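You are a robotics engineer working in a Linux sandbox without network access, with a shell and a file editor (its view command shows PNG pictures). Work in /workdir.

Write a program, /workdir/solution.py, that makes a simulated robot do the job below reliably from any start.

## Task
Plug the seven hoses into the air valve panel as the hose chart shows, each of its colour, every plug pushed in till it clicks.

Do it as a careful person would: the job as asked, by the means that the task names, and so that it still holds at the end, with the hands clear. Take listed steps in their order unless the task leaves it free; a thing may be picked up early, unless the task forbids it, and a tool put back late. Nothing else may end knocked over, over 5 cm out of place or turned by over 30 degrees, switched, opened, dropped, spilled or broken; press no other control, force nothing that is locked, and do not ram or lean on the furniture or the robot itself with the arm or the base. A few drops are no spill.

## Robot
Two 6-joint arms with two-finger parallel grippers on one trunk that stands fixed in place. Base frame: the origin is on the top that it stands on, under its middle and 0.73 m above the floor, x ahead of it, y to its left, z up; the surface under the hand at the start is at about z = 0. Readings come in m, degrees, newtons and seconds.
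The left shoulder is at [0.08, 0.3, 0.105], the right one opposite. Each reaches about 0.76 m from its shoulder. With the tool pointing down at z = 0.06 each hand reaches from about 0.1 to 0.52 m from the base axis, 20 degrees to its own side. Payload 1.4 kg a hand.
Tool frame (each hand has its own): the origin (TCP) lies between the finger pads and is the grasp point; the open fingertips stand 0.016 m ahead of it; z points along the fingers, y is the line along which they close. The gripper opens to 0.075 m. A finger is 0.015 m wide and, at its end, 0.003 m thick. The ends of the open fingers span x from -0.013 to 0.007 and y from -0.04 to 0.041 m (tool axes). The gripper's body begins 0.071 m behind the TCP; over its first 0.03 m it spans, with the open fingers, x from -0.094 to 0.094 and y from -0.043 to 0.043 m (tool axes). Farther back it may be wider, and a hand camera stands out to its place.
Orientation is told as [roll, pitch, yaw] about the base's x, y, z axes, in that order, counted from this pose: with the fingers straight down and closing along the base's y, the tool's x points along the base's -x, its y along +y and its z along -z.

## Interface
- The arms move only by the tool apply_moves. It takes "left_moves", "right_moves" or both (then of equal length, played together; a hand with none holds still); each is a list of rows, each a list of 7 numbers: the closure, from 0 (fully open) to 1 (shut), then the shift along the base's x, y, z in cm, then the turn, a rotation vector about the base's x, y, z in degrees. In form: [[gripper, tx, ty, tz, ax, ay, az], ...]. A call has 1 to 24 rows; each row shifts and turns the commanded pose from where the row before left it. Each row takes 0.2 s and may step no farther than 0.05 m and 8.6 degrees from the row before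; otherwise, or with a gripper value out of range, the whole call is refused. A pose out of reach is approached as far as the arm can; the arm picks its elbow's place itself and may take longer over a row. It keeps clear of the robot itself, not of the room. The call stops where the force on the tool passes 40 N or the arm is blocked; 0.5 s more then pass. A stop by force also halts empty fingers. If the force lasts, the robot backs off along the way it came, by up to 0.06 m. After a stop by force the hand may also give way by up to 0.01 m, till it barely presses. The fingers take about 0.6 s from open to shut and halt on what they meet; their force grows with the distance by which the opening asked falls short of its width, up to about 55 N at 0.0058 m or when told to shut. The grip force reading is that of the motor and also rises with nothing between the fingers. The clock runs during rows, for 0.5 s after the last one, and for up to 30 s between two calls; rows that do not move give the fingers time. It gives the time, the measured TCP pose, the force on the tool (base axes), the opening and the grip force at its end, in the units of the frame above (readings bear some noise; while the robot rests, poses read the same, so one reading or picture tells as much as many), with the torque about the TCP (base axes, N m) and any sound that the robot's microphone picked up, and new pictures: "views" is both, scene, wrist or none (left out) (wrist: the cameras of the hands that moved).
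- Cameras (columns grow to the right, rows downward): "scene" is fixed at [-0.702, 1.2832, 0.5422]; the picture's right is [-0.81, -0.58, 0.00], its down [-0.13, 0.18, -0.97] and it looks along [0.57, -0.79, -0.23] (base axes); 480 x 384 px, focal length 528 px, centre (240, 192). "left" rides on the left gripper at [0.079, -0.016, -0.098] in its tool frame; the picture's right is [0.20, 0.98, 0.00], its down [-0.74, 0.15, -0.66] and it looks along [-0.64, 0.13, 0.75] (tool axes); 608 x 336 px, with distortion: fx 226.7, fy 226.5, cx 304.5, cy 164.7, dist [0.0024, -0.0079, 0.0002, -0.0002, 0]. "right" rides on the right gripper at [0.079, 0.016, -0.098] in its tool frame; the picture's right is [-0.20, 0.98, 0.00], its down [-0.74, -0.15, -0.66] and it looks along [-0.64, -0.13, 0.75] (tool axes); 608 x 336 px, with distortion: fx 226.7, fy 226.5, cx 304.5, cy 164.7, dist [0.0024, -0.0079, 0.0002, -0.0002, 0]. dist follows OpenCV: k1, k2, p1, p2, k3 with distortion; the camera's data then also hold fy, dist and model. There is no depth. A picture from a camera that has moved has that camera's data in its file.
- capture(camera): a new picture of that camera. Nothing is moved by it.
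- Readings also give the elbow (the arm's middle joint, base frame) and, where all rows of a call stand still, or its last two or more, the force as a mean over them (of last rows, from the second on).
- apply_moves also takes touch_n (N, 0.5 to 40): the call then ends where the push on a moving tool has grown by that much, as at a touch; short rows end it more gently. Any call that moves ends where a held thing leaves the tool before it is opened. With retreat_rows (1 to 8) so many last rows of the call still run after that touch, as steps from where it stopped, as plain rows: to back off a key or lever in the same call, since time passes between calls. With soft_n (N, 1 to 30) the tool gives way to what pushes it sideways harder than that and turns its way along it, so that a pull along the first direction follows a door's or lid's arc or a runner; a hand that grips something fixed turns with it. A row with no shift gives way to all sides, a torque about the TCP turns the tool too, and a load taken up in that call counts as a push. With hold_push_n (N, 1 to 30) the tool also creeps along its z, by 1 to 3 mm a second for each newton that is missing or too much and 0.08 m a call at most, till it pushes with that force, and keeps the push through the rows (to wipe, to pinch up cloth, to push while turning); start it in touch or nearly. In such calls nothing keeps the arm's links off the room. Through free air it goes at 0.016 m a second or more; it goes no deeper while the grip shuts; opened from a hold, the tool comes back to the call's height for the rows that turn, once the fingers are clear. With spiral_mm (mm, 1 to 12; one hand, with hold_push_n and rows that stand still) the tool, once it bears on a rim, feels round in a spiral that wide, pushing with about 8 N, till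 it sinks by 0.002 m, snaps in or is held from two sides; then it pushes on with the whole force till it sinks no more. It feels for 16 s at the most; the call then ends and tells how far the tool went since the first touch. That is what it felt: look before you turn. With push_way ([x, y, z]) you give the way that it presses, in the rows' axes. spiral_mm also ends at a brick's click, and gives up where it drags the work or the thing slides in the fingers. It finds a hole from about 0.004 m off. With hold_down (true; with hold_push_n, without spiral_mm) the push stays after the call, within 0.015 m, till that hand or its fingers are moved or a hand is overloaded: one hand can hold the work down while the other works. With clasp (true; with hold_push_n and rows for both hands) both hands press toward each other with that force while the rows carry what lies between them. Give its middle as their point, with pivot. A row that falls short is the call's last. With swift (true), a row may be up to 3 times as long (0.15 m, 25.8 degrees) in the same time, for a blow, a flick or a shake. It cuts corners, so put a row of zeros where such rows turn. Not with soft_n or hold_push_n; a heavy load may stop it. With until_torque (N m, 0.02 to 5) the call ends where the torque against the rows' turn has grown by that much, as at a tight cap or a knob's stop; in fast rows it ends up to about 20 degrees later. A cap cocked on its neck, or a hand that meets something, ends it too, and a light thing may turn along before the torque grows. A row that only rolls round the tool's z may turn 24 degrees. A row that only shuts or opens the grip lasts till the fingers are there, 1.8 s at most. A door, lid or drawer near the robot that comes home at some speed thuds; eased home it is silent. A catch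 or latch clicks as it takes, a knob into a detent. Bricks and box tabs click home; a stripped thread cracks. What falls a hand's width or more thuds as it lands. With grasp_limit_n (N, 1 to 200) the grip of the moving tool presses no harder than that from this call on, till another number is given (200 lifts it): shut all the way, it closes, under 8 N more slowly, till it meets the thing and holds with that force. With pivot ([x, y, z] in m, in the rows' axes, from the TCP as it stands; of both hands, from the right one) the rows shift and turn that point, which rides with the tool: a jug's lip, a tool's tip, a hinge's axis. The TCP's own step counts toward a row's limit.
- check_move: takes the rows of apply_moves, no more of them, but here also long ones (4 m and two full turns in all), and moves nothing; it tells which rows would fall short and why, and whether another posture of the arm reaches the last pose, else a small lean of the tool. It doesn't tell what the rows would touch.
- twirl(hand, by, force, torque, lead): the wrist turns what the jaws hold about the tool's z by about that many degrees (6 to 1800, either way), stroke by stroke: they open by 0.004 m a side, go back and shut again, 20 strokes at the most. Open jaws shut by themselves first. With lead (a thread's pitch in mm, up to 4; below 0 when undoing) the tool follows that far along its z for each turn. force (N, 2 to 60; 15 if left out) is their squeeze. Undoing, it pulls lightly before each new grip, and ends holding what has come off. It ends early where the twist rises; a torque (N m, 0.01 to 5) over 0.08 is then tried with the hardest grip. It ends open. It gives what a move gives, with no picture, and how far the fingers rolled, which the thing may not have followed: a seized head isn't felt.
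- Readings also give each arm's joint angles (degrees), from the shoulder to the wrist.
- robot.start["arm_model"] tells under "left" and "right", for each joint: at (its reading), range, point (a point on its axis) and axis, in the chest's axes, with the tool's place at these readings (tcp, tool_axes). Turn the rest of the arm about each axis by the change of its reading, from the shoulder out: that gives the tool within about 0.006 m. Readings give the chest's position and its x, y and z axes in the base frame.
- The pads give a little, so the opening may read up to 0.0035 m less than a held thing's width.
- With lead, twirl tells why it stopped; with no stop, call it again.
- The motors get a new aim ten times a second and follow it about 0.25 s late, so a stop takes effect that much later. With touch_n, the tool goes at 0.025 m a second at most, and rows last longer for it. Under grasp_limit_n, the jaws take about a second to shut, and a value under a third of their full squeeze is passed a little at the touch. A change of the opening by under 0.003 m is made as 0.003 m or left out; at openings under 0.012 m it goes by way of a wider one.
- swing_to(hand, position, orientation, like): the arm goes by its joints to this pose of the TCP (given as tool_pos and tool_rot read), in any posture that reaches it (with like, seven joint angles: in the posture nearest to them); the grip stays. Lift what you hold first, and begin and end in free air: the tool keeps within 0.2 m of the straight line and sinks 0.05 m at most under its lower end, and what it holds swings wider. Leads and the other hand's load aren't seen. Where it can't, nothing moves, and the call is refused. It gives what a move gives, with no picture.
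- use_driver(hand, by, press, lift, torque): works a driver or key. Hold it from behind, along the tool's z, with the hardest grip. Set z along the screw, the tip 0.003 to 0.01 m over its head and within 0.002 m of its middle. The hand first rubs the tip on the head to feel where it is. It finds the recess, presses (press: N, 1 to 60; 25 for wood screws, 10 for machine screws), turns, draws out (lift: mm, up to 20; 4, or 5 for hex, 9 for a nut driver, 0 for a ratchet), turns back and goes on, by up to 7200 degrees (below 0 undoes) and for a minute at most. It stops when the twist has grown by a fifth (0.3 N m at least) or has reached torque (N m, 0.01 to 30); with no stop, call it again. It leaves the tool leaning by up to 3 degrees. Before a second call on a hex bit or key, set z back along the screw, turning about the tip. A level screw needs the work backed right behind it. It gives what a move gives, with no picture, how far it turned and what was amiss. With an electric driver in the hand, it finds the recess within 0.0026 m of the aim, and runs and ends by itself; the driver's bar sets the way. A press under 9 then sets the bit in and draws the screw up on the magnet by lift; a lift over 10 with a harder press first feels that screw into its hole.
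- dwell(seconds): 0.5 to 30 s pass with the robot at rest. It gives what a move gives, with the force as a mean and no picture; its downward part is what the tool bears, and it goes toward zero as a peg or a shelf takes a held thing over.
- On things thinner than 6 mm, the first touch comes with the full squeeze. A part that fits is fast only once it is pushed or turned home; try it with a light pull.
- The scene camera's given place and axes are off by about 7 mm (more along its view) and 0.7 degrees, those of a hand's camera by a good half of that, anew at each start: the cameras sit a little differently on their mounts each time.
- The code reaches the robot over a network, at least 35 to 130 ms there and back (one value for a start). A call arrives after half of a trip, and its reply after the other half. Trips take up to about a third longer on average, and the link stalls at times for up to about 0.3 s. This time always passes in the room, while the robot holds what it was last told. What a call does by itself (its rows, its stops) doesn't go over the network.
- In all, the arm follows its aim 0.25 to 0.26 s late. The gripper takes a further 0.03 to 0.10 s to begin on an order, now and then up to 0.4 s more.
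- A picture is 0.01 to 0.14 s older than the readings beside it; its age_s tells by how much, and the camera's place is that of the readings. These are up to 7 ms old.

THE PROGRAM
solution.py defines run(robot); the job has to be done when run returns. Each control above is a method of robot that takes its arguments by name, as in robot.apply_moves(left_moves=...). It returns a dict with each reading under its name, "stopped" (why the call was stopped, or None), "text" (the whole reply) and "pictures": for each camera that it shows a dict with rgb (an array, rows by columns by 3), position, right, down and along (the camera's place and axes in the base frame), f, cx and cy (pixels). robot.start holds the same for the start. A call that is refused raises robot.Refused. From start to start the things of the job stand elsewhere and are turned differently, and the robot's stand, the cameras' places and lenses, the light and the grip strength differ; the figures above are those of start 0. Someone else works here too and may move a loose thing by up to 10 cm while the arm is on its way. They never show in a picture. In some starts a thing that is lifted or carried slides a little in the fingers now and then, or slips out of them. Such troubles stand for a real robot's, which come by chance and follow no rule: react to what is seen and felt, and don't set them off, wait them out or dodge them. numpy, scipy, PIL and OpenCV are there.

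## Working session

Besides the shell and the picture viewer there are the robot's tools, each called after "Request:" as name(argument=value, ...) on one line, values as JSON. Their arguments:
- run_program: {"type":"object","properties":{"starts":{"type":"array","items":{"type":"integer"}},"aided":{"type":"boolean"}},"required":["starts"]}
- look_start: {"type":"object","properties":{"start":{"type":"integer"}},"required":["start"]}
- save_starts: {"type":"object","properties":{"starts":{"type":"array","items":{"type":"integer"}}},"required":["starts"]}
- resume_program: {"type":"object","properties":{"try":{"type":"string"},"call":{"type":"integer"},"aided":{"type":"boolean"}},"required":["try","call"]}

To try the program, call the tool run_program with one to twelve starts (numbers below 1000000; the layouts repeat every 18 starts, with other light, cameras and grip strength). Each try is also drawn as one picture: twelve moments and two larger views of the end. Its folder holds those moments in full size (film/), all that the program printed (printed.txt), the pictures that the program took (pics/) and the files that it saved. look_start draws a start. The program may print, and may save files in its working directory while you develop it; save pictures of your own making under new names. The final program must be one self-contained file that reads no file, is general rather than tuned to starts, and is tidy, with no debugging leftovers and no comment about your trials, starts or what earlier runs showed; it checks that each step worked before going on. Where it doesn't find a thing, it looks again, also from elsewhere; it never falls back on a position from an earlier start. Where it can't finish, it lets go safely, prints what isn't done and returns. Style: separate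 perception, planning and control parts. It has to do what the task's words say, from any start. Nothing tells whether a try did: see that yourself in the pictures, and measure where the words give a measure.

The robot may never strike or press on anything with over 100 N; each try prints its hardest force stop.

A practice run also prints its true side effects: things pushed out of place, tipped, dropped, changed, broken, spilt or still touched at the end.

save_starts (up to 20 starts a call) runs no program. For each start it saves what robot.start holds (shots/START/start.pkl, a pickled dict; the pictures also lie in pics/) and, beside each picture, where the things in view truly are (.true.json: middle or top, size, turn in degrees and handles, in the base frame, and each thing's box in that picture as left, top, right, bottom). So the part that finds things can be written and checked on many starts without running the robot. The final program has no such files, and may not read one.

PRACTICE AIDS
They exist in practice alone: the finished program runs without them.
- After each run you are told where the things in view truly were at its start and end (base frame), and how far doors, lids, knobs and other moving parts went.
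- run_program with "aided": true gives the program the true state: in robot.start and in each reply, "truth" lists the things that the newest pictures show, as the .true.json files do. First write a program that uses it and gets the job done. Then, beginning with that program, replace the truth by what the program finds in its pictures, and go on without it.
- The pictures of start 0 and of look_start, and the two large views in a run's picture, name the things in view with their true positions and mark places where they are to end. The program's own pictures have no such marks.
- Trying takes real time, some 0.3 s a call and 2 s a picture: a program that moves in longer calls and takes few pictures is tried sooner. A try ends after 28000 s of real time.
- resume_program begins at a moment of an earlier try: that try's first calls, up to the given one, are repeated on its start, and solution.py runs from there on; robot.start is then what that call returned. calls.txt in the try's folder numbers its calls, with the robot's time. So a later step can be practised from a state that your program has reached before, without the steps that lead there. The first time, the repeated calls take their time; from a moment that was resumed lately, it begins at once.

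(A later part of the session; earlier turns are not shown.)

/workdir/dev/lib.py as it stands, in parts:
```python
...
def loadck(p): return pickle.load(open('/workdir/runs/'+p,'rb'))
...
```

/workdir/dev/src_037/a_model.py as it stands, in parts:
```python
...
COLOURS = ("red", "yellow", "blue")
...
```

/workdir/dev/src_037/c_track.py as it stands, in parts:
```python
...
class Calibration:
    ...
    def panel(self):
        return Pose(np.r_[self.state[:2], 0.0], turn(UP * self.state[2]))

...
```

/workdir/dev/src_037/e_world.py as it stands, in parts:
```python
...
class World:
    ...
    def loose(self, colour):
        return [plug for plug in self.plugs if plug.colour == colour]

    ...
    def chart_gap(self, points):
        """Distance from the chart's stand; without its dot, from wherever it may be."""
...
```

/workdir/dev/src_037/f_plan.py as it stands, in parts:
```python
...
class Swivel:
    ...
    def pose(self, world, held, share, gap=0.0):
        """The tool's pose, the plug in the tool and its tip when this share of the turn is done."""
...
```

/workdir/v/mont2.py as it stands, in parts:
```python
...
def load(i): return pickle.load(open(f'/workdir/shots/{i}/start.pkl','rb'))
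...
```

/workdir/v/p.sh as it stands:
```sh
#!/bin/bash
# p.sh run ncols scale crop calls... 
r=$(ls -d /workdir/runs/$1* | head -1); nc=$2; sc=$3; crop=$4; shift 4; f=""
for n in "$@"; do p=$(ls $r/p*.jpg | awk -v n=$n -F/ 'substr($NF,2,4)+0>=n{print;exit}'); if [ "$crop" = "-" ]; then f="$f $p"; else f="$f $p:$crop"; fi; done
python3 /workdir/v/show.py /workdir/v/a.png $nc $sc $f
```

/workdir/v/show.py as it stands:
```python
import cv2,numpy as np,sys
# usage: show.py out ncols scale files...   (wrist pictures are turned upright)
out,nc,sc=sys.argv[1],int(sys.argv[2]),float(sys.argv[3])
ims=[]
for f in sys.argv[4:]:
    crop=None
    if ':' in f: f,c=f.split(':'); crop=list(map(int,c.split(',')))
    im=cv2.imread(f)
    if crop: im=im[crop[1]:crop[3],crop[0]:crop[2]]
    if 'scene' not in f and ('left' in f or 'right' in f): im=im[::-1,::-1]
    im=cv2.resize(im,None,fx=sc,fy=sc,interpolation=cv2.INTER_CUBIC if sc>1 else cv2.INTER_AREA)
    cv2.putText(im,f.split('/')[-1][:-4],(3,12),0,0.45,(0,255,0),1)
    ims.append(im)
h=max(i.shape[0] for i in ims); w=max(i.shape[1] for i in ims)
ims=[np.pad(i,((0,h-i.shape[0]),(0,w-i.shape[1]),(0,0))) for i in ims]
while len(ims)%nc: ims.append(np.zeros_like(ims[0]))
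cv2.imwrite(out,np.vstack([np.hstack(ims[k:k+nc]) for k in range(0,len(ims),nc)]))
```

```bash
cd /workdir && grep -B3 -A1 "HELD UP" runs/038_start*/dev.txt | grep -v "look moved" | cut -c1-330 | sed 's/runs.038_start//; s/.dev.txt//'
```

```text
72-[124]   draw_out -> True (5.9s)
72-[125]  unplug -> p[ 1.4  0.  16.5] phi 70 along -5.9 w 12.8 (64.9s)
72-[125]  insert 14 [462. -89.  68.] h 105 lean 20 land None curl 75
72:[127]     HELD UP q [ 27.6  31.7  69.2  72.7  61.  -75.8] goal [ 26.3  38.   59.   77.4  70.3 -74.5] from [ 42.7  18.8  85.2  70.3  70.  -79.1] 5 "time_s: 242.0\nleft_tool_pos: [0.2204, 0.4581, 0.1965]\nleft_tool_rot: [-3.8, -22.7, 50.2]\nleft_contact_force: [0.8, 0.4, -0.9]\nleft_mean force: [0.46, 0.21
72-[127]     TROUBLE run the right arm was held up
72-[127]  put_down [ 433. -261.   70.] h -90 lean 0
72-[128]     STOP stopped in row 14 (right hand): the force on the tool passed its limit
72:[128]     HELD UP q [ 18.4  20.7  71.5  75.3  70.5 -17.8] goal [-1.2 21.5 91.1 65.7 89.6 92.5] from [ 27.6  28.2  67.3  73.9  61.  -75.8] 29 "time_s: 246.6\nleft_tool_pos: [0.2203, 0.4581, 0.1965]\nleft_tool_rot: [-3.8, -22.7, 50.2]\nleft_contact_force: [-0.1, 0.6, -0.3]\nleft_moment: [0.0, 0.01, -0.01]\
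72-[128]     TROUBLE run the right arm was held up
--
74-[320]   travel -> left [473. 210.  58.] h -90 lean 5 F [0.9 1.  2.8] (23.7s)
74-[321]   measure_held -> p[-9.6  0.  12.6] phi 161 along -10.3 w 12.0  
74:[329]    HELD UP q [  8.4  35.4  76.8  64.   63.2 -78.5] goal [ 10.1  34.   76.4  65.2  58.7 -79.6] from [ 16.1  38.6  73.3  68.1  83.4 -75.1] 20 "time_s: 567.9\nleft_tool_pos: [0.4799, 0.201, 0.0415]\nleft_tool_rot: [-1.5, -27.0, -87.5]\nleft_contact_force: [3.6, 3.4, 0.5]\nleft_mean force: [3.05, 3.75,
74-[329]    TROUBLE run the left arm was held up
--
75-[736]   travel -> left [227. -37.  59.] h -0 lean 16 F [-0.4  1.1  0.9] (24.7s)
75-[737]   measure_held -> p[-2.8  0.   8.3] phi 171 along -3.0 w 12.1 | truth d[-1.  1.  1.] tilt 70 (est 66) 
75:[745]    HELD UP q [58.4 30.  87.8 62.5 96.8 61.1] goal [57.6 28.3 85.3 63.8 99.7 60.7] from [51.6 42.1 71.9 79.2 79.  54. ] 20 "time_s: 1214.4\nleft_tool_pos: [0.2402, -0.0284, 0.0291]\nleft_tool_rot: [3.5, -5.8, 2.5]\nleft_contact_force: [-3.6, -2.2, 5.5]\nleft_mean force: [-3.56, -2.52, 5.42]\nleft_mo
75-[745]    TROUBLE run the left arm was held up
--
76-[228]   travel -> right [ 218. -115.   70.] h -25 lean 44 F [0.2 1.  1.2] (6.1s)
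76-[229]   find_again -> True red [240. -98.  18.] ax[-3.8  6.3 -6.8] sc 0.95 drop 0.0 err [ 19.4   7.4 -41.5] | truth d[ 1.  0. -1.] tilt 56 (est 47) (1.6s)
76-[231]     STOP stopped in row 3 (right hand): the force on the tool passed its limit 
76:[231]     HELD UP q [ 57.3 -28.1 158.4  12.  119.3  80.4] goal [ 57.4 -28.5 158.2  12.5 119.3  80.5] from [ 57.4 -28.5 158.2  12.5 119.3  80.5] 1 "time_s: 407.7\nleft_tool_pos: [0.2201, 0.4471, 0.1861]\nleft_tool_rot: [1.2, -18.6, 42.8]\nleft_contact_force: [0.5, 0.6, 0.2]\nleft_mean force: [-0.01, 0.12,
76-[231]     TROUBLE run the right arm was held up
--
77-[174]  TROUBLE plug_in no red plug can be reached
77-[174] plug_in ==== (Hose(colour='red', sockets=(11, 13)), None, 1) sim 324 real 712 pics 35
77-[175]     STOP stopped in row 13 (left hand): the arm was blocked; the commanded pose
77:[175]     HELD UP q [  1.2  16.5  92.5  53.3  51.4 -42. ] goal [-14.9  14.9  92.8  42.7  89.2 -40.7] from [ 19.8  20.3  83.6  67.   70.1 -72.3] 6 "time_s: 327.7\nleft_tool_pos: [0.4405, 0.2109, 0.1136]\nleft_tool_rot: [-17.8, -38.6, -43.2]\nleft_contact_force: [-2.5, -8.3, -1.2]\nleft_moment: [-0.06, -0.
77-[175]     TROUBLE run the left arm was held up
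--
77-[175]  TROUBLE plug_in no red plug can be reached
77-[175] plug_in ==== (Hose(colour='red', sockets=(11, 13)), None, 3) sim 328 real 721 pics 35
77-[176]     STOP stopped in row 8 (left hand): the arm was blocked; the commanded pose 
77:[176]     HELD UP q [ -1.4  16.5  93.   51.5  47.  -35.9] goal [-14.9  14.8  92.8  42.7  89.2 -40.7] from [ -1.5  16.2  92.6  51.5  57.7 -41.8] 6 "time_s: 331.0\nleft_tool_pos: [0.4435, 0.2144, 0.1198]\nleft_tool_rot: [-25.7, -39.9, -32.6]\nleft_contact_force: [-0.1, -7.8, 0.7]\nleft_moment: [-0.17, 0.02
77-[176]     TROUBLE run the left arm was held up
--
77-[176] plug_in ==== (Hose(colour='red', sockets=(11, 13)), None, 5) sim 331 real 733 pics 35
77-[177]     STOP stopped in row 9 (left hand): the arm was blocked; the commanded pose 
77-[177]     > heard: pop
77:[177]     HELD UP q [ -4.9  16.5  92.9  47.7  59.  -37.9] goal [-14.9  14.8  92.8  42.7  89.2 -40.7] from [ -3.3  16.3  93.   50.3  53.  -36.6] 7 "time_s: 334.2\nleft_tool_pos: [0.4678, 0.2721, 0.108]\nleft_tool_rot: [-9.6, -36.8, -36.3]\nleft_contact_force: [-0.1, -2.5, -0.4]\nleft_moment: [0.27, 0.01, 
77-[177]     TROUBLE run the left arm was held up
--
77-[474]   measure_held -> p[11.   0.  12.7] phi 8 along -10.7 w 12.5 | truth d[-1. -1.  2.] tilt 50 (est 50) 
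77-[478]    STOP stopped in row 22 (left hand): the held thing left the tool; the comma
77:[478]    HELD UP q [30.7 42.9 58.1 77.3 86.9 32.6] goal [30.4 43.2 58.4 74.6 87.8 32.4] from [ 35.9  21.2  97.7  30.9 105.9  33.6] 20 "time_s: 859.0\nleft_tool_pos: [0.4058, 0.0567, 0.0706]\nleft_tool_rot: [-3.5, 0.3, 1.9]\nleft_contact_force: [-0.2, -1.0, 0.6]\nleft_mean force: [-3.69, 1.81, -0.82]\nlef
77-[478]    TROUBLE run the left arm was held up
--
85-[99]  take -> p[-10.5  -0.   12.2] phi 174 along -11.1 w 12.4 (22.8s)
85-[99]  stand_up wall [-105.   34.] sense 1 slope 25 end 80
85-[101]     > left hand out of reach, approached as far as the arm can: row 3 (row 3: joint 4 at its end (1 is at the shoulder); short by 0.004 m and 3.0 degrees)
85:[102]     HELD UP q [ 13.2   0.1 107.5  87.   87.3  11.2] goal [ 10.9   3.  120.9  71.1  86.7  11.6] from [ 63.3  24.7  84.8  70.   97.  -67.8] 18 "time_s: 194.1\nleft_tool_pos: [0.2217, 0.2451, 0.1311]\nleft_tool_rot: [0.2, 14.8, -1.6]\nleft_contact_force: [2.5, -1.1, 0.8]\nleft_mean force: [2.49, -1.02
85-[102]     TROUBLE run the left arm was held up
```

```bash
cd /workdir && grep -n "" runs/038_start77/dev.txt | awk -F'[][]' '$2>=128 && $2<=190' | grep -v "look moved\|dip after\|see_pressed\|press ->\|plug_share\|HELD" | cut -d: -f2- | cut -c1-200; v/p.sh 038_start77 3 1 - 160 166 170 172 174 178
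```

```text
[131]    > heard: pop
[131]   draw_out -> True (4.0s)
[132]  unplug -> p[ 4.2 -0.  19.2] phi 70 along -9.5 w 12.5 (33.5s)
[132]  insert 12 [390.  99.  71.] h -105 lean 20 land None curl 225
[133]   travel -> left [395.  98.  99.] h -105 lean 20 F [ 2.9 -2.3  0.8] (6.3s)
[134]   measure_held -> p[ 5.1  0.6 21.7] phi 68 along -12.1 w 12.5 | truth d[0. 2. 1.] tilt 2 (est 3) 
[138]    measure_held -> p[ 6.7  0.2 19. ] phi 69 along -10.1 w 12.5 | truth d[0. 0. 1.] tilt 2 (est 2) 
[138]   gauge -> True (11.9s)
[171]    > heard: snap
[174]  insert -> True (146.1s)
[174] plug_in ==== (Hose(colour='red', sockets=(11, 13)), None, 0) sim 324 real 711 pics 35
[174]  TROUBLE plug_in no red plug can be reached
[174] plug_in ==== (Hose(colour='red', sockets=(11, 13)), None, 1) sim 324 real 712 pics 35
[175]     STOP stopped in row 13 (left hand): the arm was blocked; the commanded pose
[175]     TROUBLE run the left arm was held up
[175] plug_in ==== (Hose(colour='red', sockets=(11, 13)), None, 2) sim 328 real 720 pics 35
[175]  TROUBLE plug_in no red plug can be reached
[175] plug_in ==== (Hose(colour='red', sockets=(11, 13)), None, 3) sim 328 real 721 pics 35
[176]     STOP stopped in row 8 (left hand): the arm was blocked; the commanded pose 
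[176]     TROUBLE run the left arm was held up
[176] plug_in ==== (Hose(colour='red', sockets=(11, 13)), None, 4) sim 331 real 732 pics 35
[176]  TROUBLE plug_in no red plug can be reached
[176] plug_in ==== (Hose(colour='red', sockets=(11, 13)), None, 5) sim 331 real 733 pics 35
[177]     STOP stopped in row 9 (left hand): the arm was blocked; the commanded pose 
[177]     > heard: pop
[177]     TROUBLE run the left arm was held up
[179] inspect 
[180]  travel -> left [360. 203. 150.] h -63 lean 0 F [-1.   0.6 -1.6] (2.7s)
[182]  travel -> left [417. -21. 110.] h -42 lean 26 F [ 4.2 -2.8  2.1] (4.0s)
[183] inspect -> [12] (9.6s)
[183] plug_in ==== (Hose(colour='red', sockets=(11, 13)), None, 6) sim 344 real 755 pics 37
[183]  TROUBLE plug_in no red plug can be reached
[183] plug_in ==== (Hose(colour='red', sockets=(11, 13)), None, 7) sim 344 real 756 pics 37
[184]   travel -> left [483. 344. 110.] h 48 lean 26 F [3.2 0.  1. ] (5.6s)
[186]   travel -> left [464. 431. 110.] h -24 lean 26 F [ 1.6 -0.3  0.5] (3.3s)
[187]   find_plugs -> 2 views:  
[188]   travel -> left [373. 333. 110.] h 6 lean 26 F [1.9 2.2 2. ] (2.0s)
[189]   find_plugs -> 3 views: red [546. 362.  11.] ax[-2.1 -9.8  0.2] sc 0.86; red [546. 362.  11.] ax[-2.1 -9.8  0.2] sc 0.79; red [546. 362.  10.] ax[-1.9 -9.8 -0. ] sc 0.78 
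[190]   travel -> left [537. 350. 110.] h -84 lean 26 F [-4.3 -0.1 -1.5] (3.1s)
```

View /workdir/v/a.png

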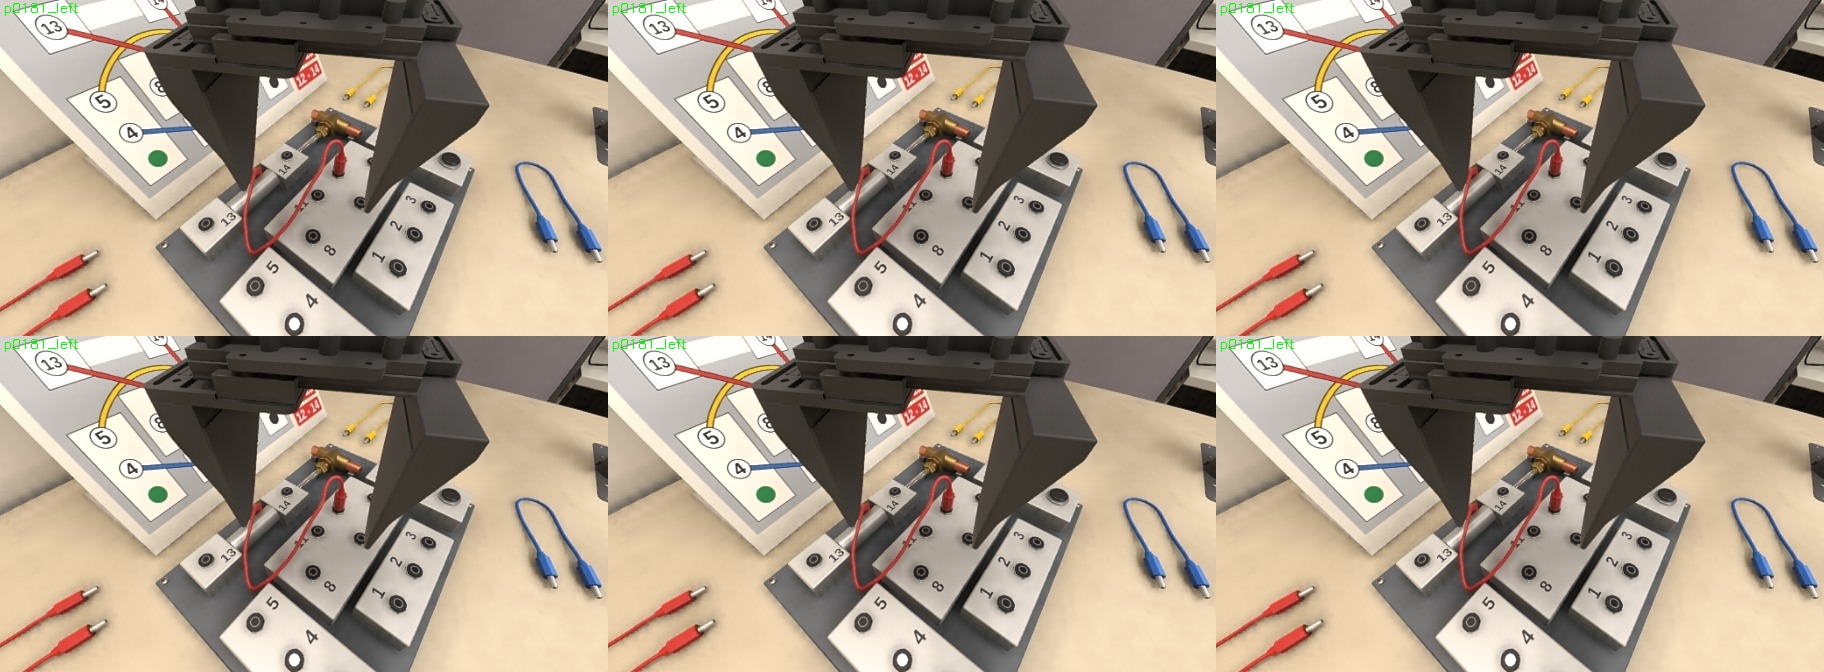

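```bash
cd /workdir && grep -n "" runs/038_start77/dev.txt | awk -F'[][]' '$2>=190 && $2<=202' | grep -v "look moved\|dip after\|see_pressed\|press ->\|plug_share\|HELD" | cut -d: -f2- | cut -c1-200;  head -5 runs/038_start77/dev.txt; cat > dev/t42.py <<'E'
__name__='<run_path>'; exec(open('/workdir/dev/lib.py').read())
j=loadck('038_start77/ck_174.pkl'); w=j.world
print(w.dot, w.calibration.panel.p)
for p in w.plugs: print(p.colour,p.pose.p*1000,p.axis,p.score, w.chart_gap(p.pose.p[None]))
E
python3 dev/t42.py; python3 dev/att.py 038 72 | cut -c1-170;  v/p.sh 038_start72 3 1 - 100 110 118 128 131 134
```

```text
[190]   travel -> left [537. 350. 110.] h -84 lean 26 F [-4.3 -0.1 -1.5] (3.1s)
[191]   find_plugs -> 4 views: red [549. 363.   9.] ax[-4.1 -9.   1.4] sc 0.69; red [546. 362.  10.] ax[-2.3 -9.7  0.4] sc 0.59 
[191]  scan -> red [549. 363.   8.] ax[-4.1 -9.   1.4] sc 0.69| truth d[-158. -262.   42.] tilt 0 (est 82) views 4 sure 1 (22.4s)
[191]  take left red [508. 371.   7.] ax[-2.  -9.8 -0.1] sc 0.99 | p[-10.3   0.   12.4] phi 170 along -11.0 | tool [511. 383.  17.] h -101 lean 10 o 30 ol 1 cost 6.4 gap -1 side 3
[192]   travel -> left [511. 383.  62.] h -101 lean 10 F [-4.6 -1.7 -1.2] (3.8s)
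[193]   find_again -> True red [508. 372.   7.] ax[-1.9 -9.8 -0.1] sc 0.99 drop 0.0 err [  1.3   2.2 -47. ]  
[195]   STOP stopped in row 4 (left hand): the force on the tool changed by as much
[196]   find_again -> True red [509. 373.   7.] ax[-2.  -9.8 -0. ] sc 0.99 drop 0.7 err [ 1.4  3.1 -1.4] | truth d[-119. -272.   43.] tilt 0 (est 90) 
[199]   STOP stopped in row 5 (left hand): the force on the tool changed by as much
[200]   find_again -> True red [508. 372.   7.] ax[-2.  -9.8  0. ] sc 0.99 drop 0.4 err [ 0.3  1.8 -1.1] | truth d[-119. -271.   43.] tilt 0 (est 90) 
[202]  take -> p[-8.5 -0.  12.7] phi 171 along -9.2 w 11.9 (21.7s)
[202]  stand_up wall [107. 144.] sense 1 slope 25 end 80
[6] find_panel -> 2 views [362.3 116.8   9.2] (16.8s)
[8]  travel -> left [238. 402. 110.] h -60 lean 0 F [-0.3  0.3  1.1] (8.3s)
[10]  travel -> left [166.  62. 110.] h -21 lean 0 F [-0.9  1.9 -2. ] (5.2s)
[12]  travel -> left [121. 163. 110.] h -21 lean 0 F [ 0.3 -2.6  1. ] (2.9s)
[14]  travel -> left [342. -88. 150.] h -54 lean 26 F [-2.7  3.2 -2.5] (3.7s)
None [0.36 0.12 0.  ]
blue [152.5  342.74   6.56] [-0.46 -0.89  0.01] 0.9998668006488255 [0.3]
red [501.37 372.65   6.51] [-0.22 -0.98  0.  ] 0.9934499334721338 [0.]
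yellow [331.13 384.2    6.5 ] [ 0.12 -0.99  0.  ] 0.9866051542072092 [0.15]
yellow [ 453.98 -122.61    6.48] [-0.04  1.    0.  ] 0.9699038765217476 [0.05]
yellow [ 499.22 -120.45    6.37] [-0.04  1.    0.  ] 0.9553252477776585 [0.01]
yellow [308.93 386.09   6.51] [-0.15 -0.99 -0.01] 0.8701708629705953 [0.17]
blue [194.96 320.6    6.6 ] [-0.47 -0.88 -0.01] 0.9998929500579834 [0.27]
blue [ 317.72 -155.12    6.39] [ 0.22  0.98 -0.02] 0.9917688173704646 [0.16]
blue [ 361.93 -164.35    6.54] [ 0.21  0.98 -0.01] 0.9861938215437389 [0.13]
blue [155.9   -8.37   6.54] [-0.38  0.93  0.  ] 0.976949813052437 [0.3]
blue [113.2  -26.47   6.53] [-0.37  0.93  0.01] 0.9667587302155962 [0.34]
== 038_start72 ['END sim 1260 real 2701 pics 139']
  10 t  23 r12-14 1 l z 6 tilt 90 phi 170 lean 10 side  2 c  7.6 gap -1 |170 W25>80 170 76 I1 75. 77.. OK
  51 t 111 r12-14 2 r z 9 tilt 76 phi 160 lean 15 side 14 c  3.4 gap 35 |161 W25>80 161 63 N70>80 65 70 I12 70. 71.... OK
 110 t 212 r12-14 U r from 1 phi 70 lean 20 I14 FAIL run: right arm was held up
 131 t 251 r12-14  FAIL plug_in: ed plug can be reached
 142 t 282 r12-14 U r from 12 phi 70 lean 20 I6 50 replan W70>70 50 ? 76 I6 73. 71.. OK
 186 t 390 r12-14  FAIL plug_in: other plug of the hose in sock
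 205 t 453 r12-14 U r from 6 phi 70 lean 20 FAIL unplug: plug did not come out of socke
 218 t 488 r12-14 U r from 6 phi 70 lean 20 I6 ? 70.. 70.. OK
 243 t 542 r12-14  FAIL plug_in: other plug of the hose in sock
 262 t 607 r12-14 U r from 6 phi 80 lean 10 I2 80. 82.. OK
 287 t 668 r12-14 2 r z24 tilt 30 phi  20 lean 46 side 15 c  3.8 gap 31 FAIL take: fingers did not close on the p
 300 t 700 r12-14 2 r z25 tilt 26 phi  30 lean 48 side 21 c  3.6 gap 27 FAIL take: fingers did not close on the p
 318 t 738 r12-14 2 l z14 tilt 88 phi  20 lean 58 side 57 c 12.8 gap  8 FAIL take: red plug is no longer where it
 333 t 785 r12-14 U l from 2 phi 70 lean 20 I3 ? 70. 70.. OK
 364 t 846 r12-14 2 r z27 tilt 47 phi  80 lean 41 side 33 c  4.0 gap  6 FAIL take: red plug has moved
 383 t 890 r12-14 2 r z35 tilt 35 phi  80 lean 29 side 25 c  1.8 gap 12 FAIL take: fingers did not close on the p
 402 t 928 r12-14 2 r z33 tilt 20 phi  70 lean 29 side 19 c  1.5 gap 10 FAIL take: fingers did not close on the p
 428 t 986 r12-14 U r from 3 phi 80 lean 10 I6 81. ? 81. OK
 452 t1043 r12-14 2 r z38 tilt108 phi -10 lean  8 side  1 c  8.0 gap -0 FAIL take: red plug has moved
 478 t1139 r11-13 1 l z 6 tilt 90 phi 160 lean 20 side  0 c  6.0 gap -1 |160 W25>70 160 81 W70>60 81 67 I13 69. 68... OK
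 535 t1236 r11-13 2 l z15 tilt 63 phi  30 lean 35 side 34 c  2.9 gap 13 FAIL take: fingers did not close on the p
```

View /workdir/v/a.png

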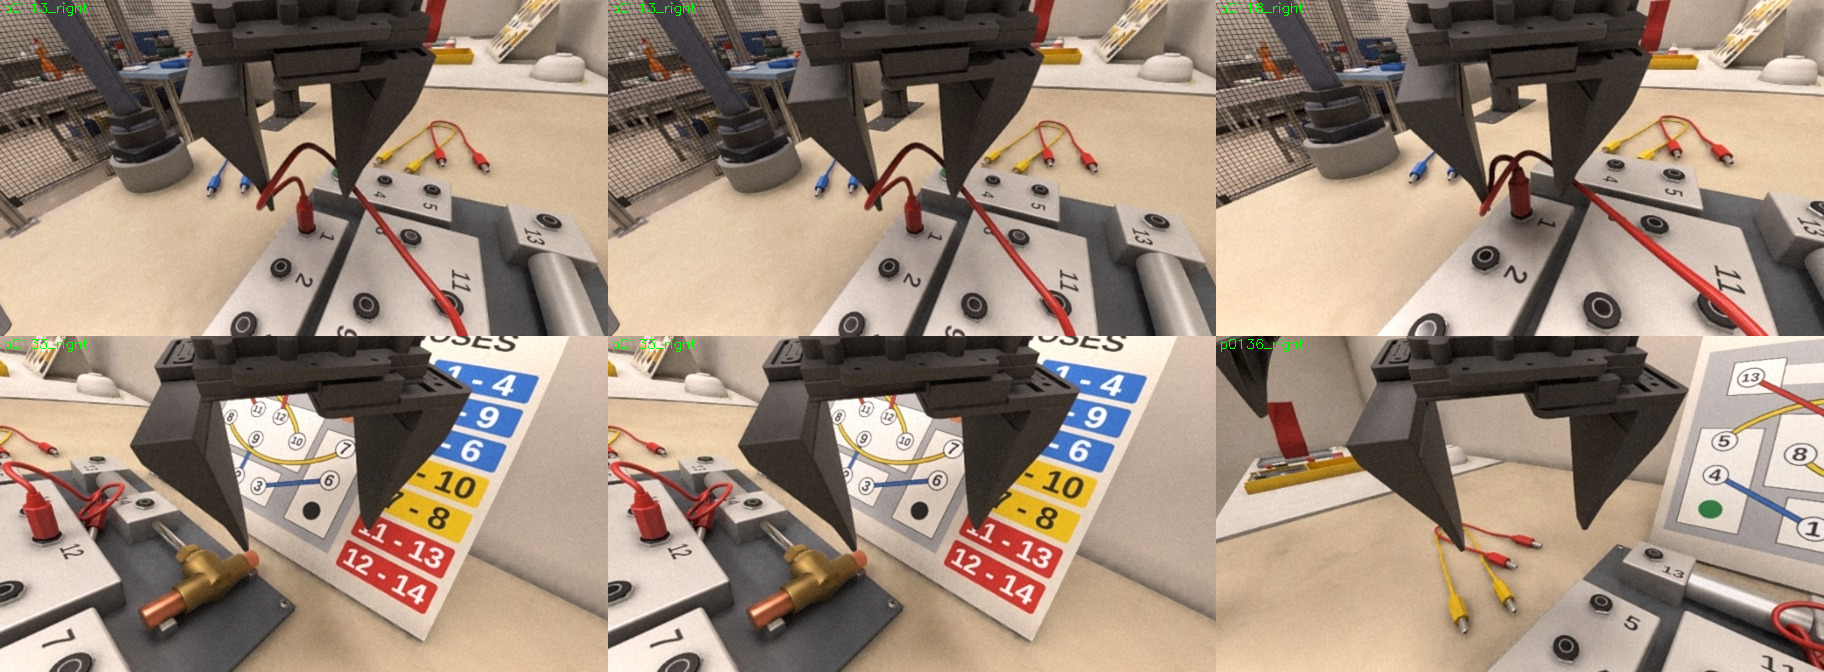

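```bash
cd /workdir && grep -h -m1 "survey ->" runs/03[68]_*/dev.txt | cut -c1-80 | sort | uniq -c | sort -rn | head -30; cat > dev/t42.py <<'E'
__name__='<run_path>'; exec(open('/workdir/dev/lib.py').read())
import os
for d in sorted(glob.glob('/workdir/runs/03[568]_*')):
    cks=sorted(glob.glob(d+'/ck_*.pkl'),key=lambda f:int(f.split('ck_')[1][:-4]))
    if not cks: continue
    try: a,b=[pickle.load(open(c,'rb')).world for c in (cks[0],cks[-1])]
    except Exception as e: print(d,e); continue
    print(d[-11:],a.calibration.panel.p[:2],a.dot is not None,None if b.dot is None else (b.dot*1000).round(),[len(a.loose(c)) for c in COLOURS])
E
python3 dev/t42.py; grep -n "def find_chart_dots" -A28 src/*.py | cut -d- -f3- | cut -c1-140
```

```text
      1 [8] survey -> [4, 4, 6] dot True (11.5s)
      1 [8] survey -> [2, 4, 6] dot True (10.9s)
      1 [39] survey -> [4, 4, 4] dot True (114.1s)
      1 [39] survey -> [3, 4, 6] dot False (137.4s)
      1 [38] survey -> [4, 4, 5] dot True (112.6s)
      1 [36] survey -> [2, 4, 6] dot True (118.5s)
      1 [14] survey -> [4, 4, 6] dot True (36.2s)
      1 [14] survey -> [4, 4, 6] dot True (30.9s)
      1 [13] survey -> [2, 4, 6] dot False (25.7s)
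      1 [12] survey -> [7, 4, 6] dot True (28.1s)
      1 [12] survey -> [5, 4, 6] dot True (34.2s)
      1 [12] survey -> [4, 6, 8] dot True (25.6s)
      1 [12] survey -> [4, 5, 6] dot True (27.8s)
      1 [12] survey -> [4, 4, 6] dot True (25.3s)
      1 [11] survey -> [4, 4, 6] dot True (21.5s)
      1 [11] survey -> [2, 3, 6] dot False (21.1s)
      1 [10] survey -> [5, 4, 7] dot True (18.0s)
      1 [10] survey -> [4, 8, 7] dot True (22.9s)
      1 [10] survey -> [4, 8, 6] dot True (16.6s)
      1 [10] survey -> [4, 4, 6] dot True (18.3s)
      1 [10] survey -> [4, 4, 6] dot True (16.4s)
      1 [10] survey -> [3, 4, 6] dot True (19.1s)
      1 [10] survey -> [3, 4, 6] dot True (18.3s)
      1 [10] survey -> [3, 4, 6] dot True (15.7s)
035_start19 [0.37 0.02] True [207. 119.  54.] [4, 4, 6]
035_start21 [0.37 0.02] False [235. 109.  54.] [3, 4, 6]
035_start22 [0.37 0.02] True [209. 119.  54.] [4, 4, 6]
035_start23 [0.36 0.12] False [210. 112.  54.] [3, 4, 6]
035_start27 [ 0.37 -0.03] True [218. 125.  54.] [4, 4, 6]
035_start29 [ 0.37 -0.08] True [248. 154.  54.] [4, 5, 9]
035_start31 [0.36 0.22] True [219. 145.  54.] [4, 4, 6]
035_start33 [0.37 0.07] True [236. 273.  54.] [4, 4, 6]
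036_start54 [ 0.37 -0.08] True [197. 100.  54.] [4, 8, 6]
036_start55 [0.37 0.02] True [210. 121.  54.] [3, 4, 6]
036_start56 [0.37 0.02] True [243.  89.  54.] [4, 5, 6]
036_start57 [0.37 0.02] True [237. 107.  54.] [4, 4, 6]
036_start58 [0.37 0.02] True [209. 120.  54.] [3, 4, 6]
036_start59 [0.36 0.12] False None [2, 3, 6]
036_start60 [0.36 0.02] True [226. 139.  54.] [3, 4, 6]
036_start63 [ 0.36 -0.03] True [220. 122.  54.] [2, 4, 6]
036_start64 [ 0.36 -0.28] False [191.  43.  54.] [2, 4, 6]
036_start67 [0.36 0.22] True [228. 147.  54.] [4, 4, 4]
036_start69 [0.37 0.07] True [233. 273.  54.] [4, 4, 6]
036_start70 [0.31 0.27] True [214. 111.  54.] [4, 4, 6]
038_start72 [ 0.37 -0.08] True [191. 100.  54.] [4, 8, 7]
038_start73 [0.37 0.02] True [206. 122.  54.] [7, 4, 6]
038_start74 [0.37 0.02] True [238.  82.  54.] [4, 4, 6]
038_start75 [0.36 0.02] True [232. 107.  54.] [4, 4, 6]
038_start76 [0.37 0.02] True [208. 116.  54.] [2, 4, 6]
038_start77 [0.36 0.12] False [205. 111.  54.] [3, 4, 6]
038_start78 [0.37 0.02] True [215. 130.  54.] [4, 6, 8]
038_start79 [0.37 0.02] True [199.  97.  54.] [5, 4, 6]
038_start80 [0.37 0.02] True [247.  93.  54.] [5, 4, 7]
038_start81 [ 0.37 -0.03] True [219. 122.  54.] [4, 4, 6]
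038_start82 [ 0.36 -0.28] True [190.  41.  54.] [4, 4, 6]
038_start85 [0.36 0.22] True [227. 141.  54.] [4, 4, 5]
src/c_track.py:187:def find_chart_dots(view, panel):
    """Where green spots of the right size lie behind the panel, in its frame."""
    red, green, blue = view.rgb.astype(float).transpose(2, 0, 1)
    mask = (green > 1.35 * red + 5) & (green > 1.15 * blue) & (view.horizon > 0)
    _, _, stats, centres = cv2.connectedComponentsWithStats(mask.astype(np.uint8))
    places = view.on_level(centres[1:], DOT_HEIGHT)
    areas = stats[1:, cv2.CC_STAT_AREA] * (view.depth(places) / view.focal[0]) ** 2
    return [dot for dot, area in zip(panel.local(places), areas)
            if 1.5e-4 < area < 9e-4 and PLATE[1] < dot[0] < 0.4 and abs(dot[1]) < 0.5]


class Calibration:
    """Kalman filter for where the panel, the tools and the hand cameras truly are.

    Its state: the panel's x, y and yaw, and for each arm the joints' offsets, their sag under
    gravity, the camera's place on its mount, a shift of the whole arm, and a rest that fades as
    the arm moves on.
    """

    SPREADS = np.r_[[0.03] * 6, [0.002] * 6, [0.003] * 3, [0.006] * 3, [0.003] * 3, [0.0004] * 3, [0.0025] * 6]
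    OFFSET, SAG, MOUNT = slice(0, 6), slice(6, 12), slice(12, 18)
    SHIFT, DRIFT, SLACK = slice(18, 21), slice(21, 24), slice(24, 30)

    def __init__(self, kinematics, mounts):
        self.kinematics, self.mounts = kinematics, mounts
        self.state = np.zeros(3 + 2 * len(self.SPREADS))
        self.covariance = np.diag(np.r_[np.zeros(3), self.SPREADS, self.SPREADS] ** 2)
        self.last_q = {}
        for side, arm in kinematics.items():
```

```bash
cd /workdir && for d in runs/038_start*; do grep -B4 "did not close" $d/dev.txt | grep "find_again\|TROUBLE" | tac | awk '/TROUBLE/{t=$1;f=1;next} f{print "'${d##*start}'",t,$0;f=0}' | tac; done | sed 's/find_again -> //; s/  */ /g' | cut -c1-170; sed -n '355,358p' runs/038_start78/calls.txt | cut -c1-400
```

```text
72 [298] [297] False red [247. -50. 23.] ax[-1.5 3.3 -9.3] sc 0.60 drop 0.0 err [-0.1 2.4 0.6] (1.8s)
72 [316] [315] False red [248. -63. 47.] ax[-2. 1.3 -9.7] sc 0.56 drop 0.0 err [0.7 1.2 4.4] (1.7s)
72 [400] [399] True red [ 247. -104. 34.] ax[ 3. -6.9 -6.6] sc 0.70 drop 0.0 err [-0.3 4.1 -1.6] (1.8s)
72 [426] [425] True red [248. -88. 34.] ax[ 2.8 -6.9 -6.7] sc 0.63 drop 0.0 err [ 5.8 1.5 -3.7] (2.0s)
72 [547] [544] True red [485. 206. 14.] ax[ 7.1 6.7 -2.1] sc 0.93 drop 2.3 err [-0.1 0.3 -6.2] (1.8s)
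74 [109] [108] True red [409. 133. 25.] ax[-3.5 -7.6 -5.5] sc 0.91 drop 2.1 err [ 1. 0.9 -9.5] 
74 [155] [154] False red [395. 276. 16.] ax[-0.7 9.6 -2.7] sc 0.90 drop 0.0 err [-1. 0.2 -0.5] 
75 [445] [444] True yellow [ 338. -173. 7.] ax[-7.5 6.6 -0.7] sc 0.71 drop 0.5 err [ 4.6 3.4 -0.3] | truth d[ 6. -1. -1.] tilt 90 (est 86) (1.8s)
78 [355] [352] True red [567. 275. 7.] ax[-2.7 -9.6 0. ] sc 1.00 drop 1.0 err [ 1.1 1.3 -4.2] 
78 [621] [620] True yellow [ 226. -179. 8.] ax[-2.8 -9.5 -1.3] sc 0.90 drop 10.6 err [ -1.2 3.6 -12.2] | truth d[ 5. -0. -1.] tilt 85 (est 83) 
78 [648] [647] True yellow [ 233. -182. 13.] ax[-2.2 -9.6 1.5] sc 0.61 drop -0.1 err [ 2.3 3.3 -8.9] | truth d[ 2. -2. -6.] tilt 85 (est 81) 
82 [140] [137] False red [621. -83. 7.] ax[-3.1 -9.5 0.1] sc 0.99 drop 12.4 err [ -3.1 2.3 -20.7] 
82 [164] [161] True red [593. -66. 6.] ax[-2.6 -9.6 -0.1] sc 0.98 drop 3.8 err [ -1.6 -2.5 -12.1] 
82 [188] [185] True red [644. -76. 11.] ax[-1.5 -9.9 -0.7] sc 0.81 drop 2.5 err [ 2. -1.9 -7.6] (1.6s)
82 [588] [587] True blue [ 251. -197. 22.] ax[-5.6 0.5 -8.3] sc 0.91 drop 3.1 err [ 4. 0.3 -12.7] | truth d[ 1. -4. 1.] tilt 31 (est 34) 
82 [698] [695] False blue [ 313. -196. 26.] ax[ 1.9 -7.3 -6.5] sc 0.65 drop 1.6 err [-1.7 0.9 -8. ] | truth d[-3. -2. 1.] tilt 50 (est 49) (2.1s)
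82 [715] [712] False blue [ 315. -202. 29.] ax[ 4.2 -8.1 -4.1] sc 0.88 drop 0.0 err [ -2.9 1.3 -16.9] | truth d[-1. -1. 3.] tilt 4 (est 65) (1.8s)
85 [646] [645] True blue [333. -2. 7.] ax[-1.1 9.9 0.1] sc 1.00 drop 13.6 err [ -3.7 -0.6 -13.5] | truth d[ 4. -2. -1.] tilt 90 (est 89) (1.6s)
355 697.4 s apply_moves
356 698.4 s apply_moves
357 700.4 s apply_moves
358 704.7 s apply_moves
```

```bash
cd /workdir && f=""; for x in 72:297 72:315 72:399 72:544 74:108 74:154 78:352 78:620 78:647 82:587 85:645 82:137; do f="$f $(ls runs/038_start${x%:*}/p$(printf %04d ${x#*:})_*.jpg):170,110,440,300"; done; python3 v/show.py v/a.png 4 1.7 $f; cat v/show.py | head -20
```

```text
import cv2,numpy as np,sys
# usage: show.py out ncols scale files...   (wrist pictures are turned upright)
out,nc,sc=sys.argv[1],int(sys.argv[2]),float(sys.argv[3])
ims=[]
for f in sys.argv[4:]:
    crop=None
    if ':' in f: f,c=f.split(':'); crop=list(map(int,c.split(',')))
    im=cv2.imread(f)
    if crop: im=im[crop[1]:crop[3],crop[0]:crop[2]]
    if 'scene' not in f and ('left' in f or 'right' in f): im=im[::-1,::-1]
    im=cv2.resize(im,None,fx=sc,fy=sc,interpolation=cv2.INTER_CUBIC if sc>1 else cv2.INTER_AREA)
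    cv2.putText(im,f.split('/')[-1][:-4],(3,12),0,0.45,(0,255,0),1)
    ims.append(im)
h=max(i.shape[0] for i in ims); w=max(i.shape[1] for i in ims)
ims=[np.pad(i,((0,h-i.shape[0]),(0,w-i.shape[1]),(0,0))) for i in ims]
while len(ims)%nc: ims.append(np.zeros_like(ims[0]))
cv2.imwrite(out,np.vstack([np.hstack(ims[k:k+nc]) for k in range(0,len(ims),nc)]))
```

View /workdir/v/a.png

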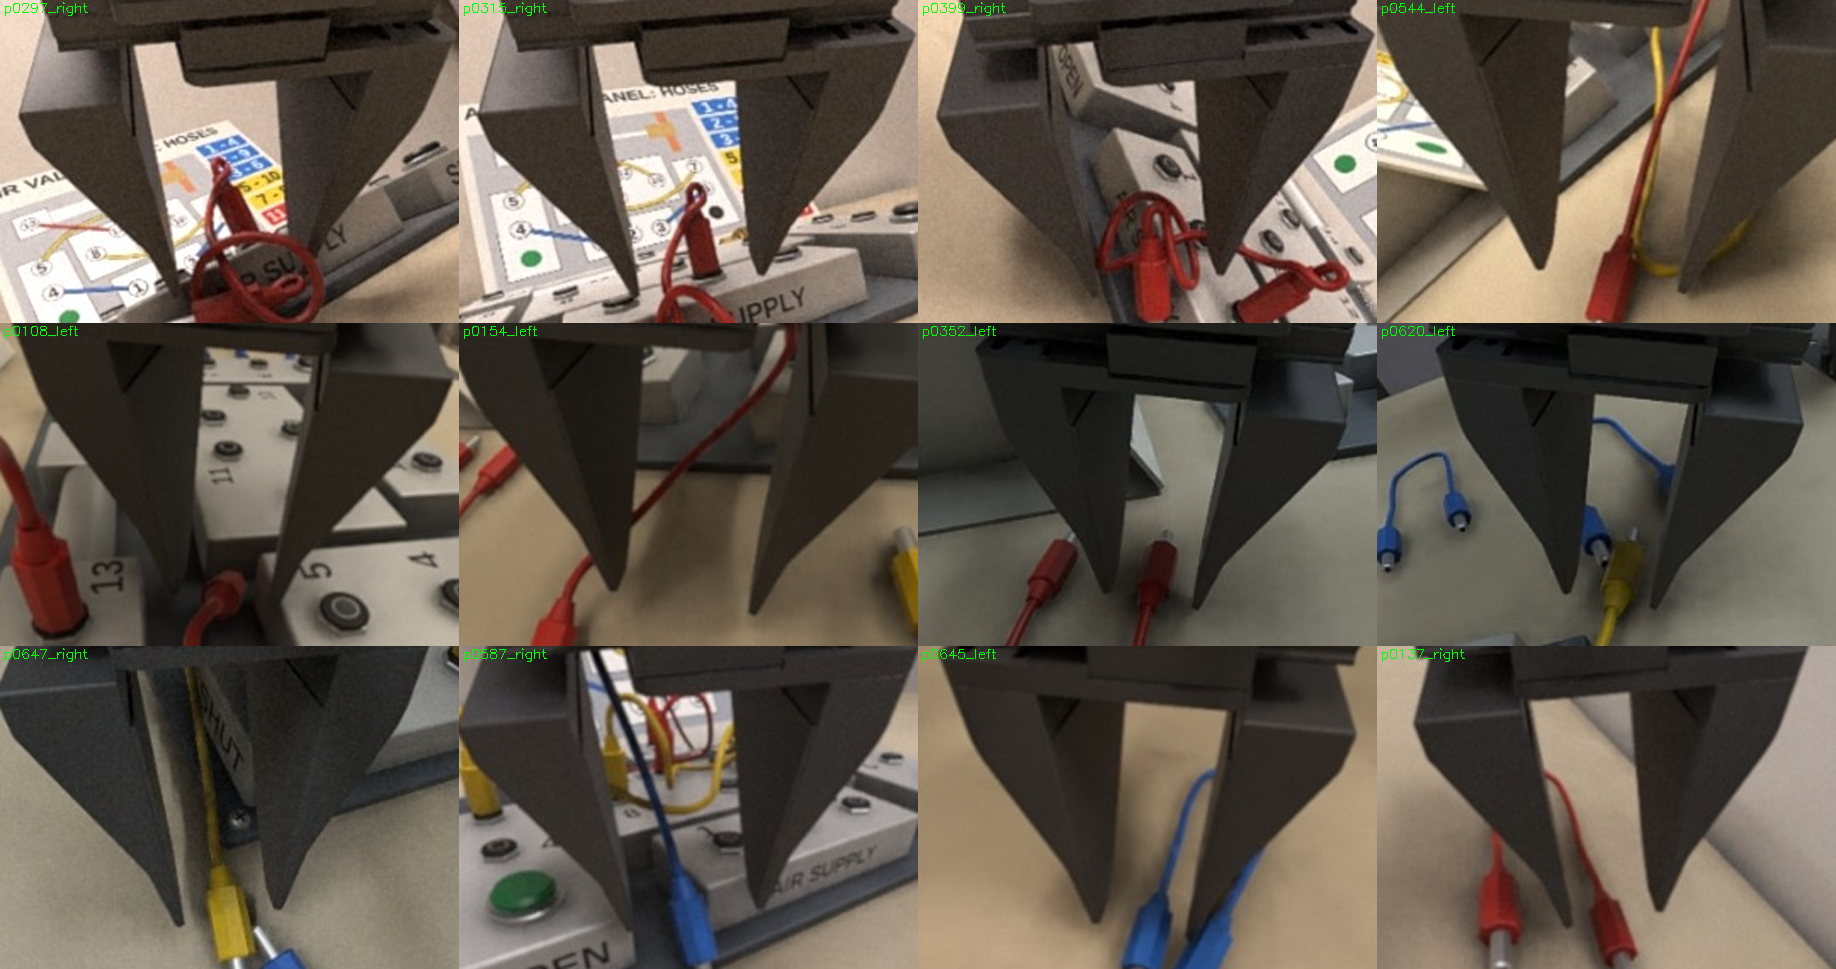

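```bash
cd /workdir && for d in runs/038_start*; do grep -B12 "keeps moving\|did not get down" $d/dev.txt | grep "find_again\|TROUBLE\| take " | sed "s/^/${d##*start} /" ; done | sed 's/find_again -> //; s/  */ /g' | cut -c1-175
```

```text
75 [384] take right yellow [ 336. -177. 11.] ax[-4.5 8.9 -0.1] sc 0.89 | p[-10.3 0. 12.4] phi 170 along -11.0 | tool [ 340. -189. 21.] h 117 lean 13 o 30 ol 1 cost 7.4 gap 22 
75 [387] True yellow [ 341. -180. 11.] ax[-4.7 8.8 -0.1] sc 0.89 drop 0.0 err [ 4.1 -2.9 -47.9] | truth d[-1. 0. -5.] tilt 90 (est 89) (2.1s)
75 [390] True yellow [ 342. -188. 11.] ax[-4.7 8.8 -0.1] sc 0.89 drop 5.3 err [ 6.1 -5.4 -3.4] | truth d[-3. 9. -5.] tilt 90 (est 89) (2.1s)
75 [394] True yellow [ 342. -182. 11.] ax[-5.3 8.5 -0.1] sc 0.89 drop 0.4 err [1.4 8.4 1.7] | truth d[-2. 4. -5.] tilt 90 (est 90) 
75 [398] True yellow [ 346. -192. 11.] ax[-5.6 8.3 -0.2] sc 0.89 drop 9.4 err [ 4.7 -5. -7.7] | truth d[-5. 15. -5.] tilt 90 (est 89) 
75 [402] True yellow [ 343. -181. 11.] ax[-6.2 7.8 0.2] sc 0.89 drop 0.5 err [-0. 13.4 1. ] | truth d[-3. 5. -5.] tilt 90 (est 89) (1.6s)
75 [402] TROUBLE take the yellow plug keeps moving away
75 [413] take right yellow [ 337. -176. 7.] ax[-5.9 8.1 -0.2] sc 0.72 | p[-9.8 0. 14.3] phi 160 along -11.0 | tool [ 345. -187. 17.] h 126 lean 19 o 30 ol 1 cost 7.0 gap 17 si
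75 [415] True yellow [ 339. -175. 7.] ax[-5.9 8. -0.2] sc 0.72 drop 0.0 err [ -1. 3.6 -45.8] | truth d[ 0. -3. -1.] tilt 90 (est 89) (1.7s)
75 [418] True yellow [ 341. -173. 7.] ax[-6.5 7.6 -0.4] sc 0.72 drop 0.4 err [ 6.4 4.1 -1.4] | truth d[ 1. -3. -1.] tilt 90 (est 88) (2.1s)
75 [422] True yellow [ 352. -188. 7.] ax[-6.8 7.3 -0.6] sc 0.72 drop 12.7 err [ 12.3 -14.2 -12.8] | truth d[-9. 13. 0.] tilt 90 (est 87) 
75 [426] True yellow [ 350. -184. 7.] ax[-6.8 7.3 -0.7] sc 0.72 drop 8.4 err [-2.3 4.3 -8.5] | truth d[-7. 8. -1.] tilt 90 (est 86) 
75 [430] True yellow [ 344. -175. 7.] ax[-6.7 7.4 -0.8] sc 0.72 drop 2.4 err [-0.5 10.6 -2.6] | truth d[-0. 1. -0.] tilt 90 (est 85) (1.8s)
75 [430] TROUBLE take the yellow plug keeps moving away
81 [105] take right red [326. 87. 41.] ax[ 7.6 -6.5 0.1] sc 0.93 | p[-10.3 0. 12.4] phi 170 along -11.0 | tool [316. 95. 52.] h -41 lean 12 o 30 ol 1 cost 4.7 gap 18 side 5
81 [107] True red [326. 88. 41.] ax[ 7.5 -6.6 0.5] sc 0.93 drop 0.0 err [ -0.5 0.8 -47.7] (1.8s)
81 [110] True red [325. 89. 41.] ax[ 7.4 -6.7 -0. ] sc 0.93 drop 1.2 err [-1.5 2.3 -4.1] 
81 [114] True red [331. 83. 42.] ax[ 7.5 -6.6 0.7] sc 0.93 drop -6.5 err [10. -4.7 -2.5] (1.8s)
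81 [118] True red [326. 88. 41.] ax[ 7.5 -6.7 -0.1] sc 0.93 drop 0.2 err [-4.6 3. -3.2] (1.7s)
81 [122] True red [330. 83. 42.] ax[ 7.5 -6.6 0.8] sc 0.93 drop -6.0 err [ 6.5 -5.9 -3.3] (1.6s)
81 [122] TROUBLE take the red plug keeps moving away
81 [128] take right red [325. 88. 41.] ax[ 7.5 -6.6 -0.2] sc 0.90 | p[-10.3 0. 12.4] phi 170 along -11.0 | tool [316. 95. 52.] h -41 lean 10 o 30 ol 1 cost 4.8 gap 11 side 5
81 [130] True red [326. 88. 41.] ax[ 7.6 -6.5 0.4] sc 0.90 drop 0.0 err [ 0.3 1.4 -44.2] 
81 [133] True red [322. 91. 41.] ax[ 7.4 -6.7 -0.5] sc 0.90 drop 4.2 err [-1.5 5.9 -3.8] (1.5s)
81 [137] True red [325. 89. 41.] ax[ 7.4 -6.7 -0.2] sc 0.90 drop 1.5 err [ 8.1 -3.9 -10.1] 
81 [141] True red [326. 88. 41.] ax[ 7.4 -6.7 -0.1] sc 0.90 drop 0.0 err [ 7.7 -2.8 -4.9] 
81 [145] True red [326. 88. 41.] ax[ 7.5 -6.6 -0.3] sc 0.90 drop -0.1 err [-4.7 3.6 -2.6] (1.9s)
81 [145] TROUBLE take the red plug keeps moving away
81 [151] take right red [325. 88. 41.] ax[ 7.5 -6.6 0. ] sc 0.95 | p[-10.5 0. 10.5] phi 180 along -11.0 | tool [317. 95. 52.] h -41 lean 2 o 30 ol 1 cost 5.9 gap 17 side 2
81 [153] True red [326. 88. 41.] ax[ 7.5 -6.6 0.6] sc 0.95 drop 0.0 err [ 2.2 -0.4 -44. ] (2.2s)
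81 [156] True red [325. 89. 41.] ax[ 7.5 -6.7 -0.2] sc 0.95 drop 1.0 err [-1.7 3.4 -3.2] (1.9s)
81 [160] True red [327. 86. 41.] ax[ 7.6 -6.5 0.6] sc 0.95 drop -3.9 err [ 1.6 -2.7 -3.5] (1.6s)
81 [160] TROUBLE take the fingers did not get down to the plug
85 [574] take left blue [250. 143. 25.] ax[-4. -0.5 -9.2] sc 0.89 | p[ 7. 0. 14.2] phi 30 along -7.5 | tool [247. 142. 41.] h 16 lean 37 o 44 ol -1 cost 4.8 gap 13 side 3
85 [576] True blue [250. 143. 25.] ax[-4. -0.4 -9.2] sc 0.89 drop 0.0 err [ 19. 7.2 -39.8] | truth d[ 2. 1. -0.] tilt 25 (est 24) 
85 [579] True blue [247. 142. 24.] ax[-4.5 -0.9 -8.9] sc 0.89 drop 1.5 err [-0.4 -5.2 11.5] | truth d[4. 2. 1.] tilt 25 (est 28) 
85 [582] True blue [242. 139. 23.] ax[-4.6 -0.9 -8.8] sc 0.89 drop 6.0 err [ -3.9 1. -10.5] | truth d[9. 5. 2.] tilt 25 (est 28) (1.5s)
85 [586] True blue [261. 148. 27.] ax[-5.6 -1.4 -8.1] sc 0.89 drop -7.3 err [22.6 9.1 6. ] | truth d[-9. -4. -2.] tilt 25 (est 35) 
85 [589] True blue [248. 142. 25.] ax[-4.9 -0.8 -8.7] sc 0.89 drop 1.4 err [-10.5 -5.2 -7.2] | truth d[ 3. 2. -0.] tilt 25 (est 30) (1.6s)
85 [589] TROUBLE take the blue plug keeps moving away
```

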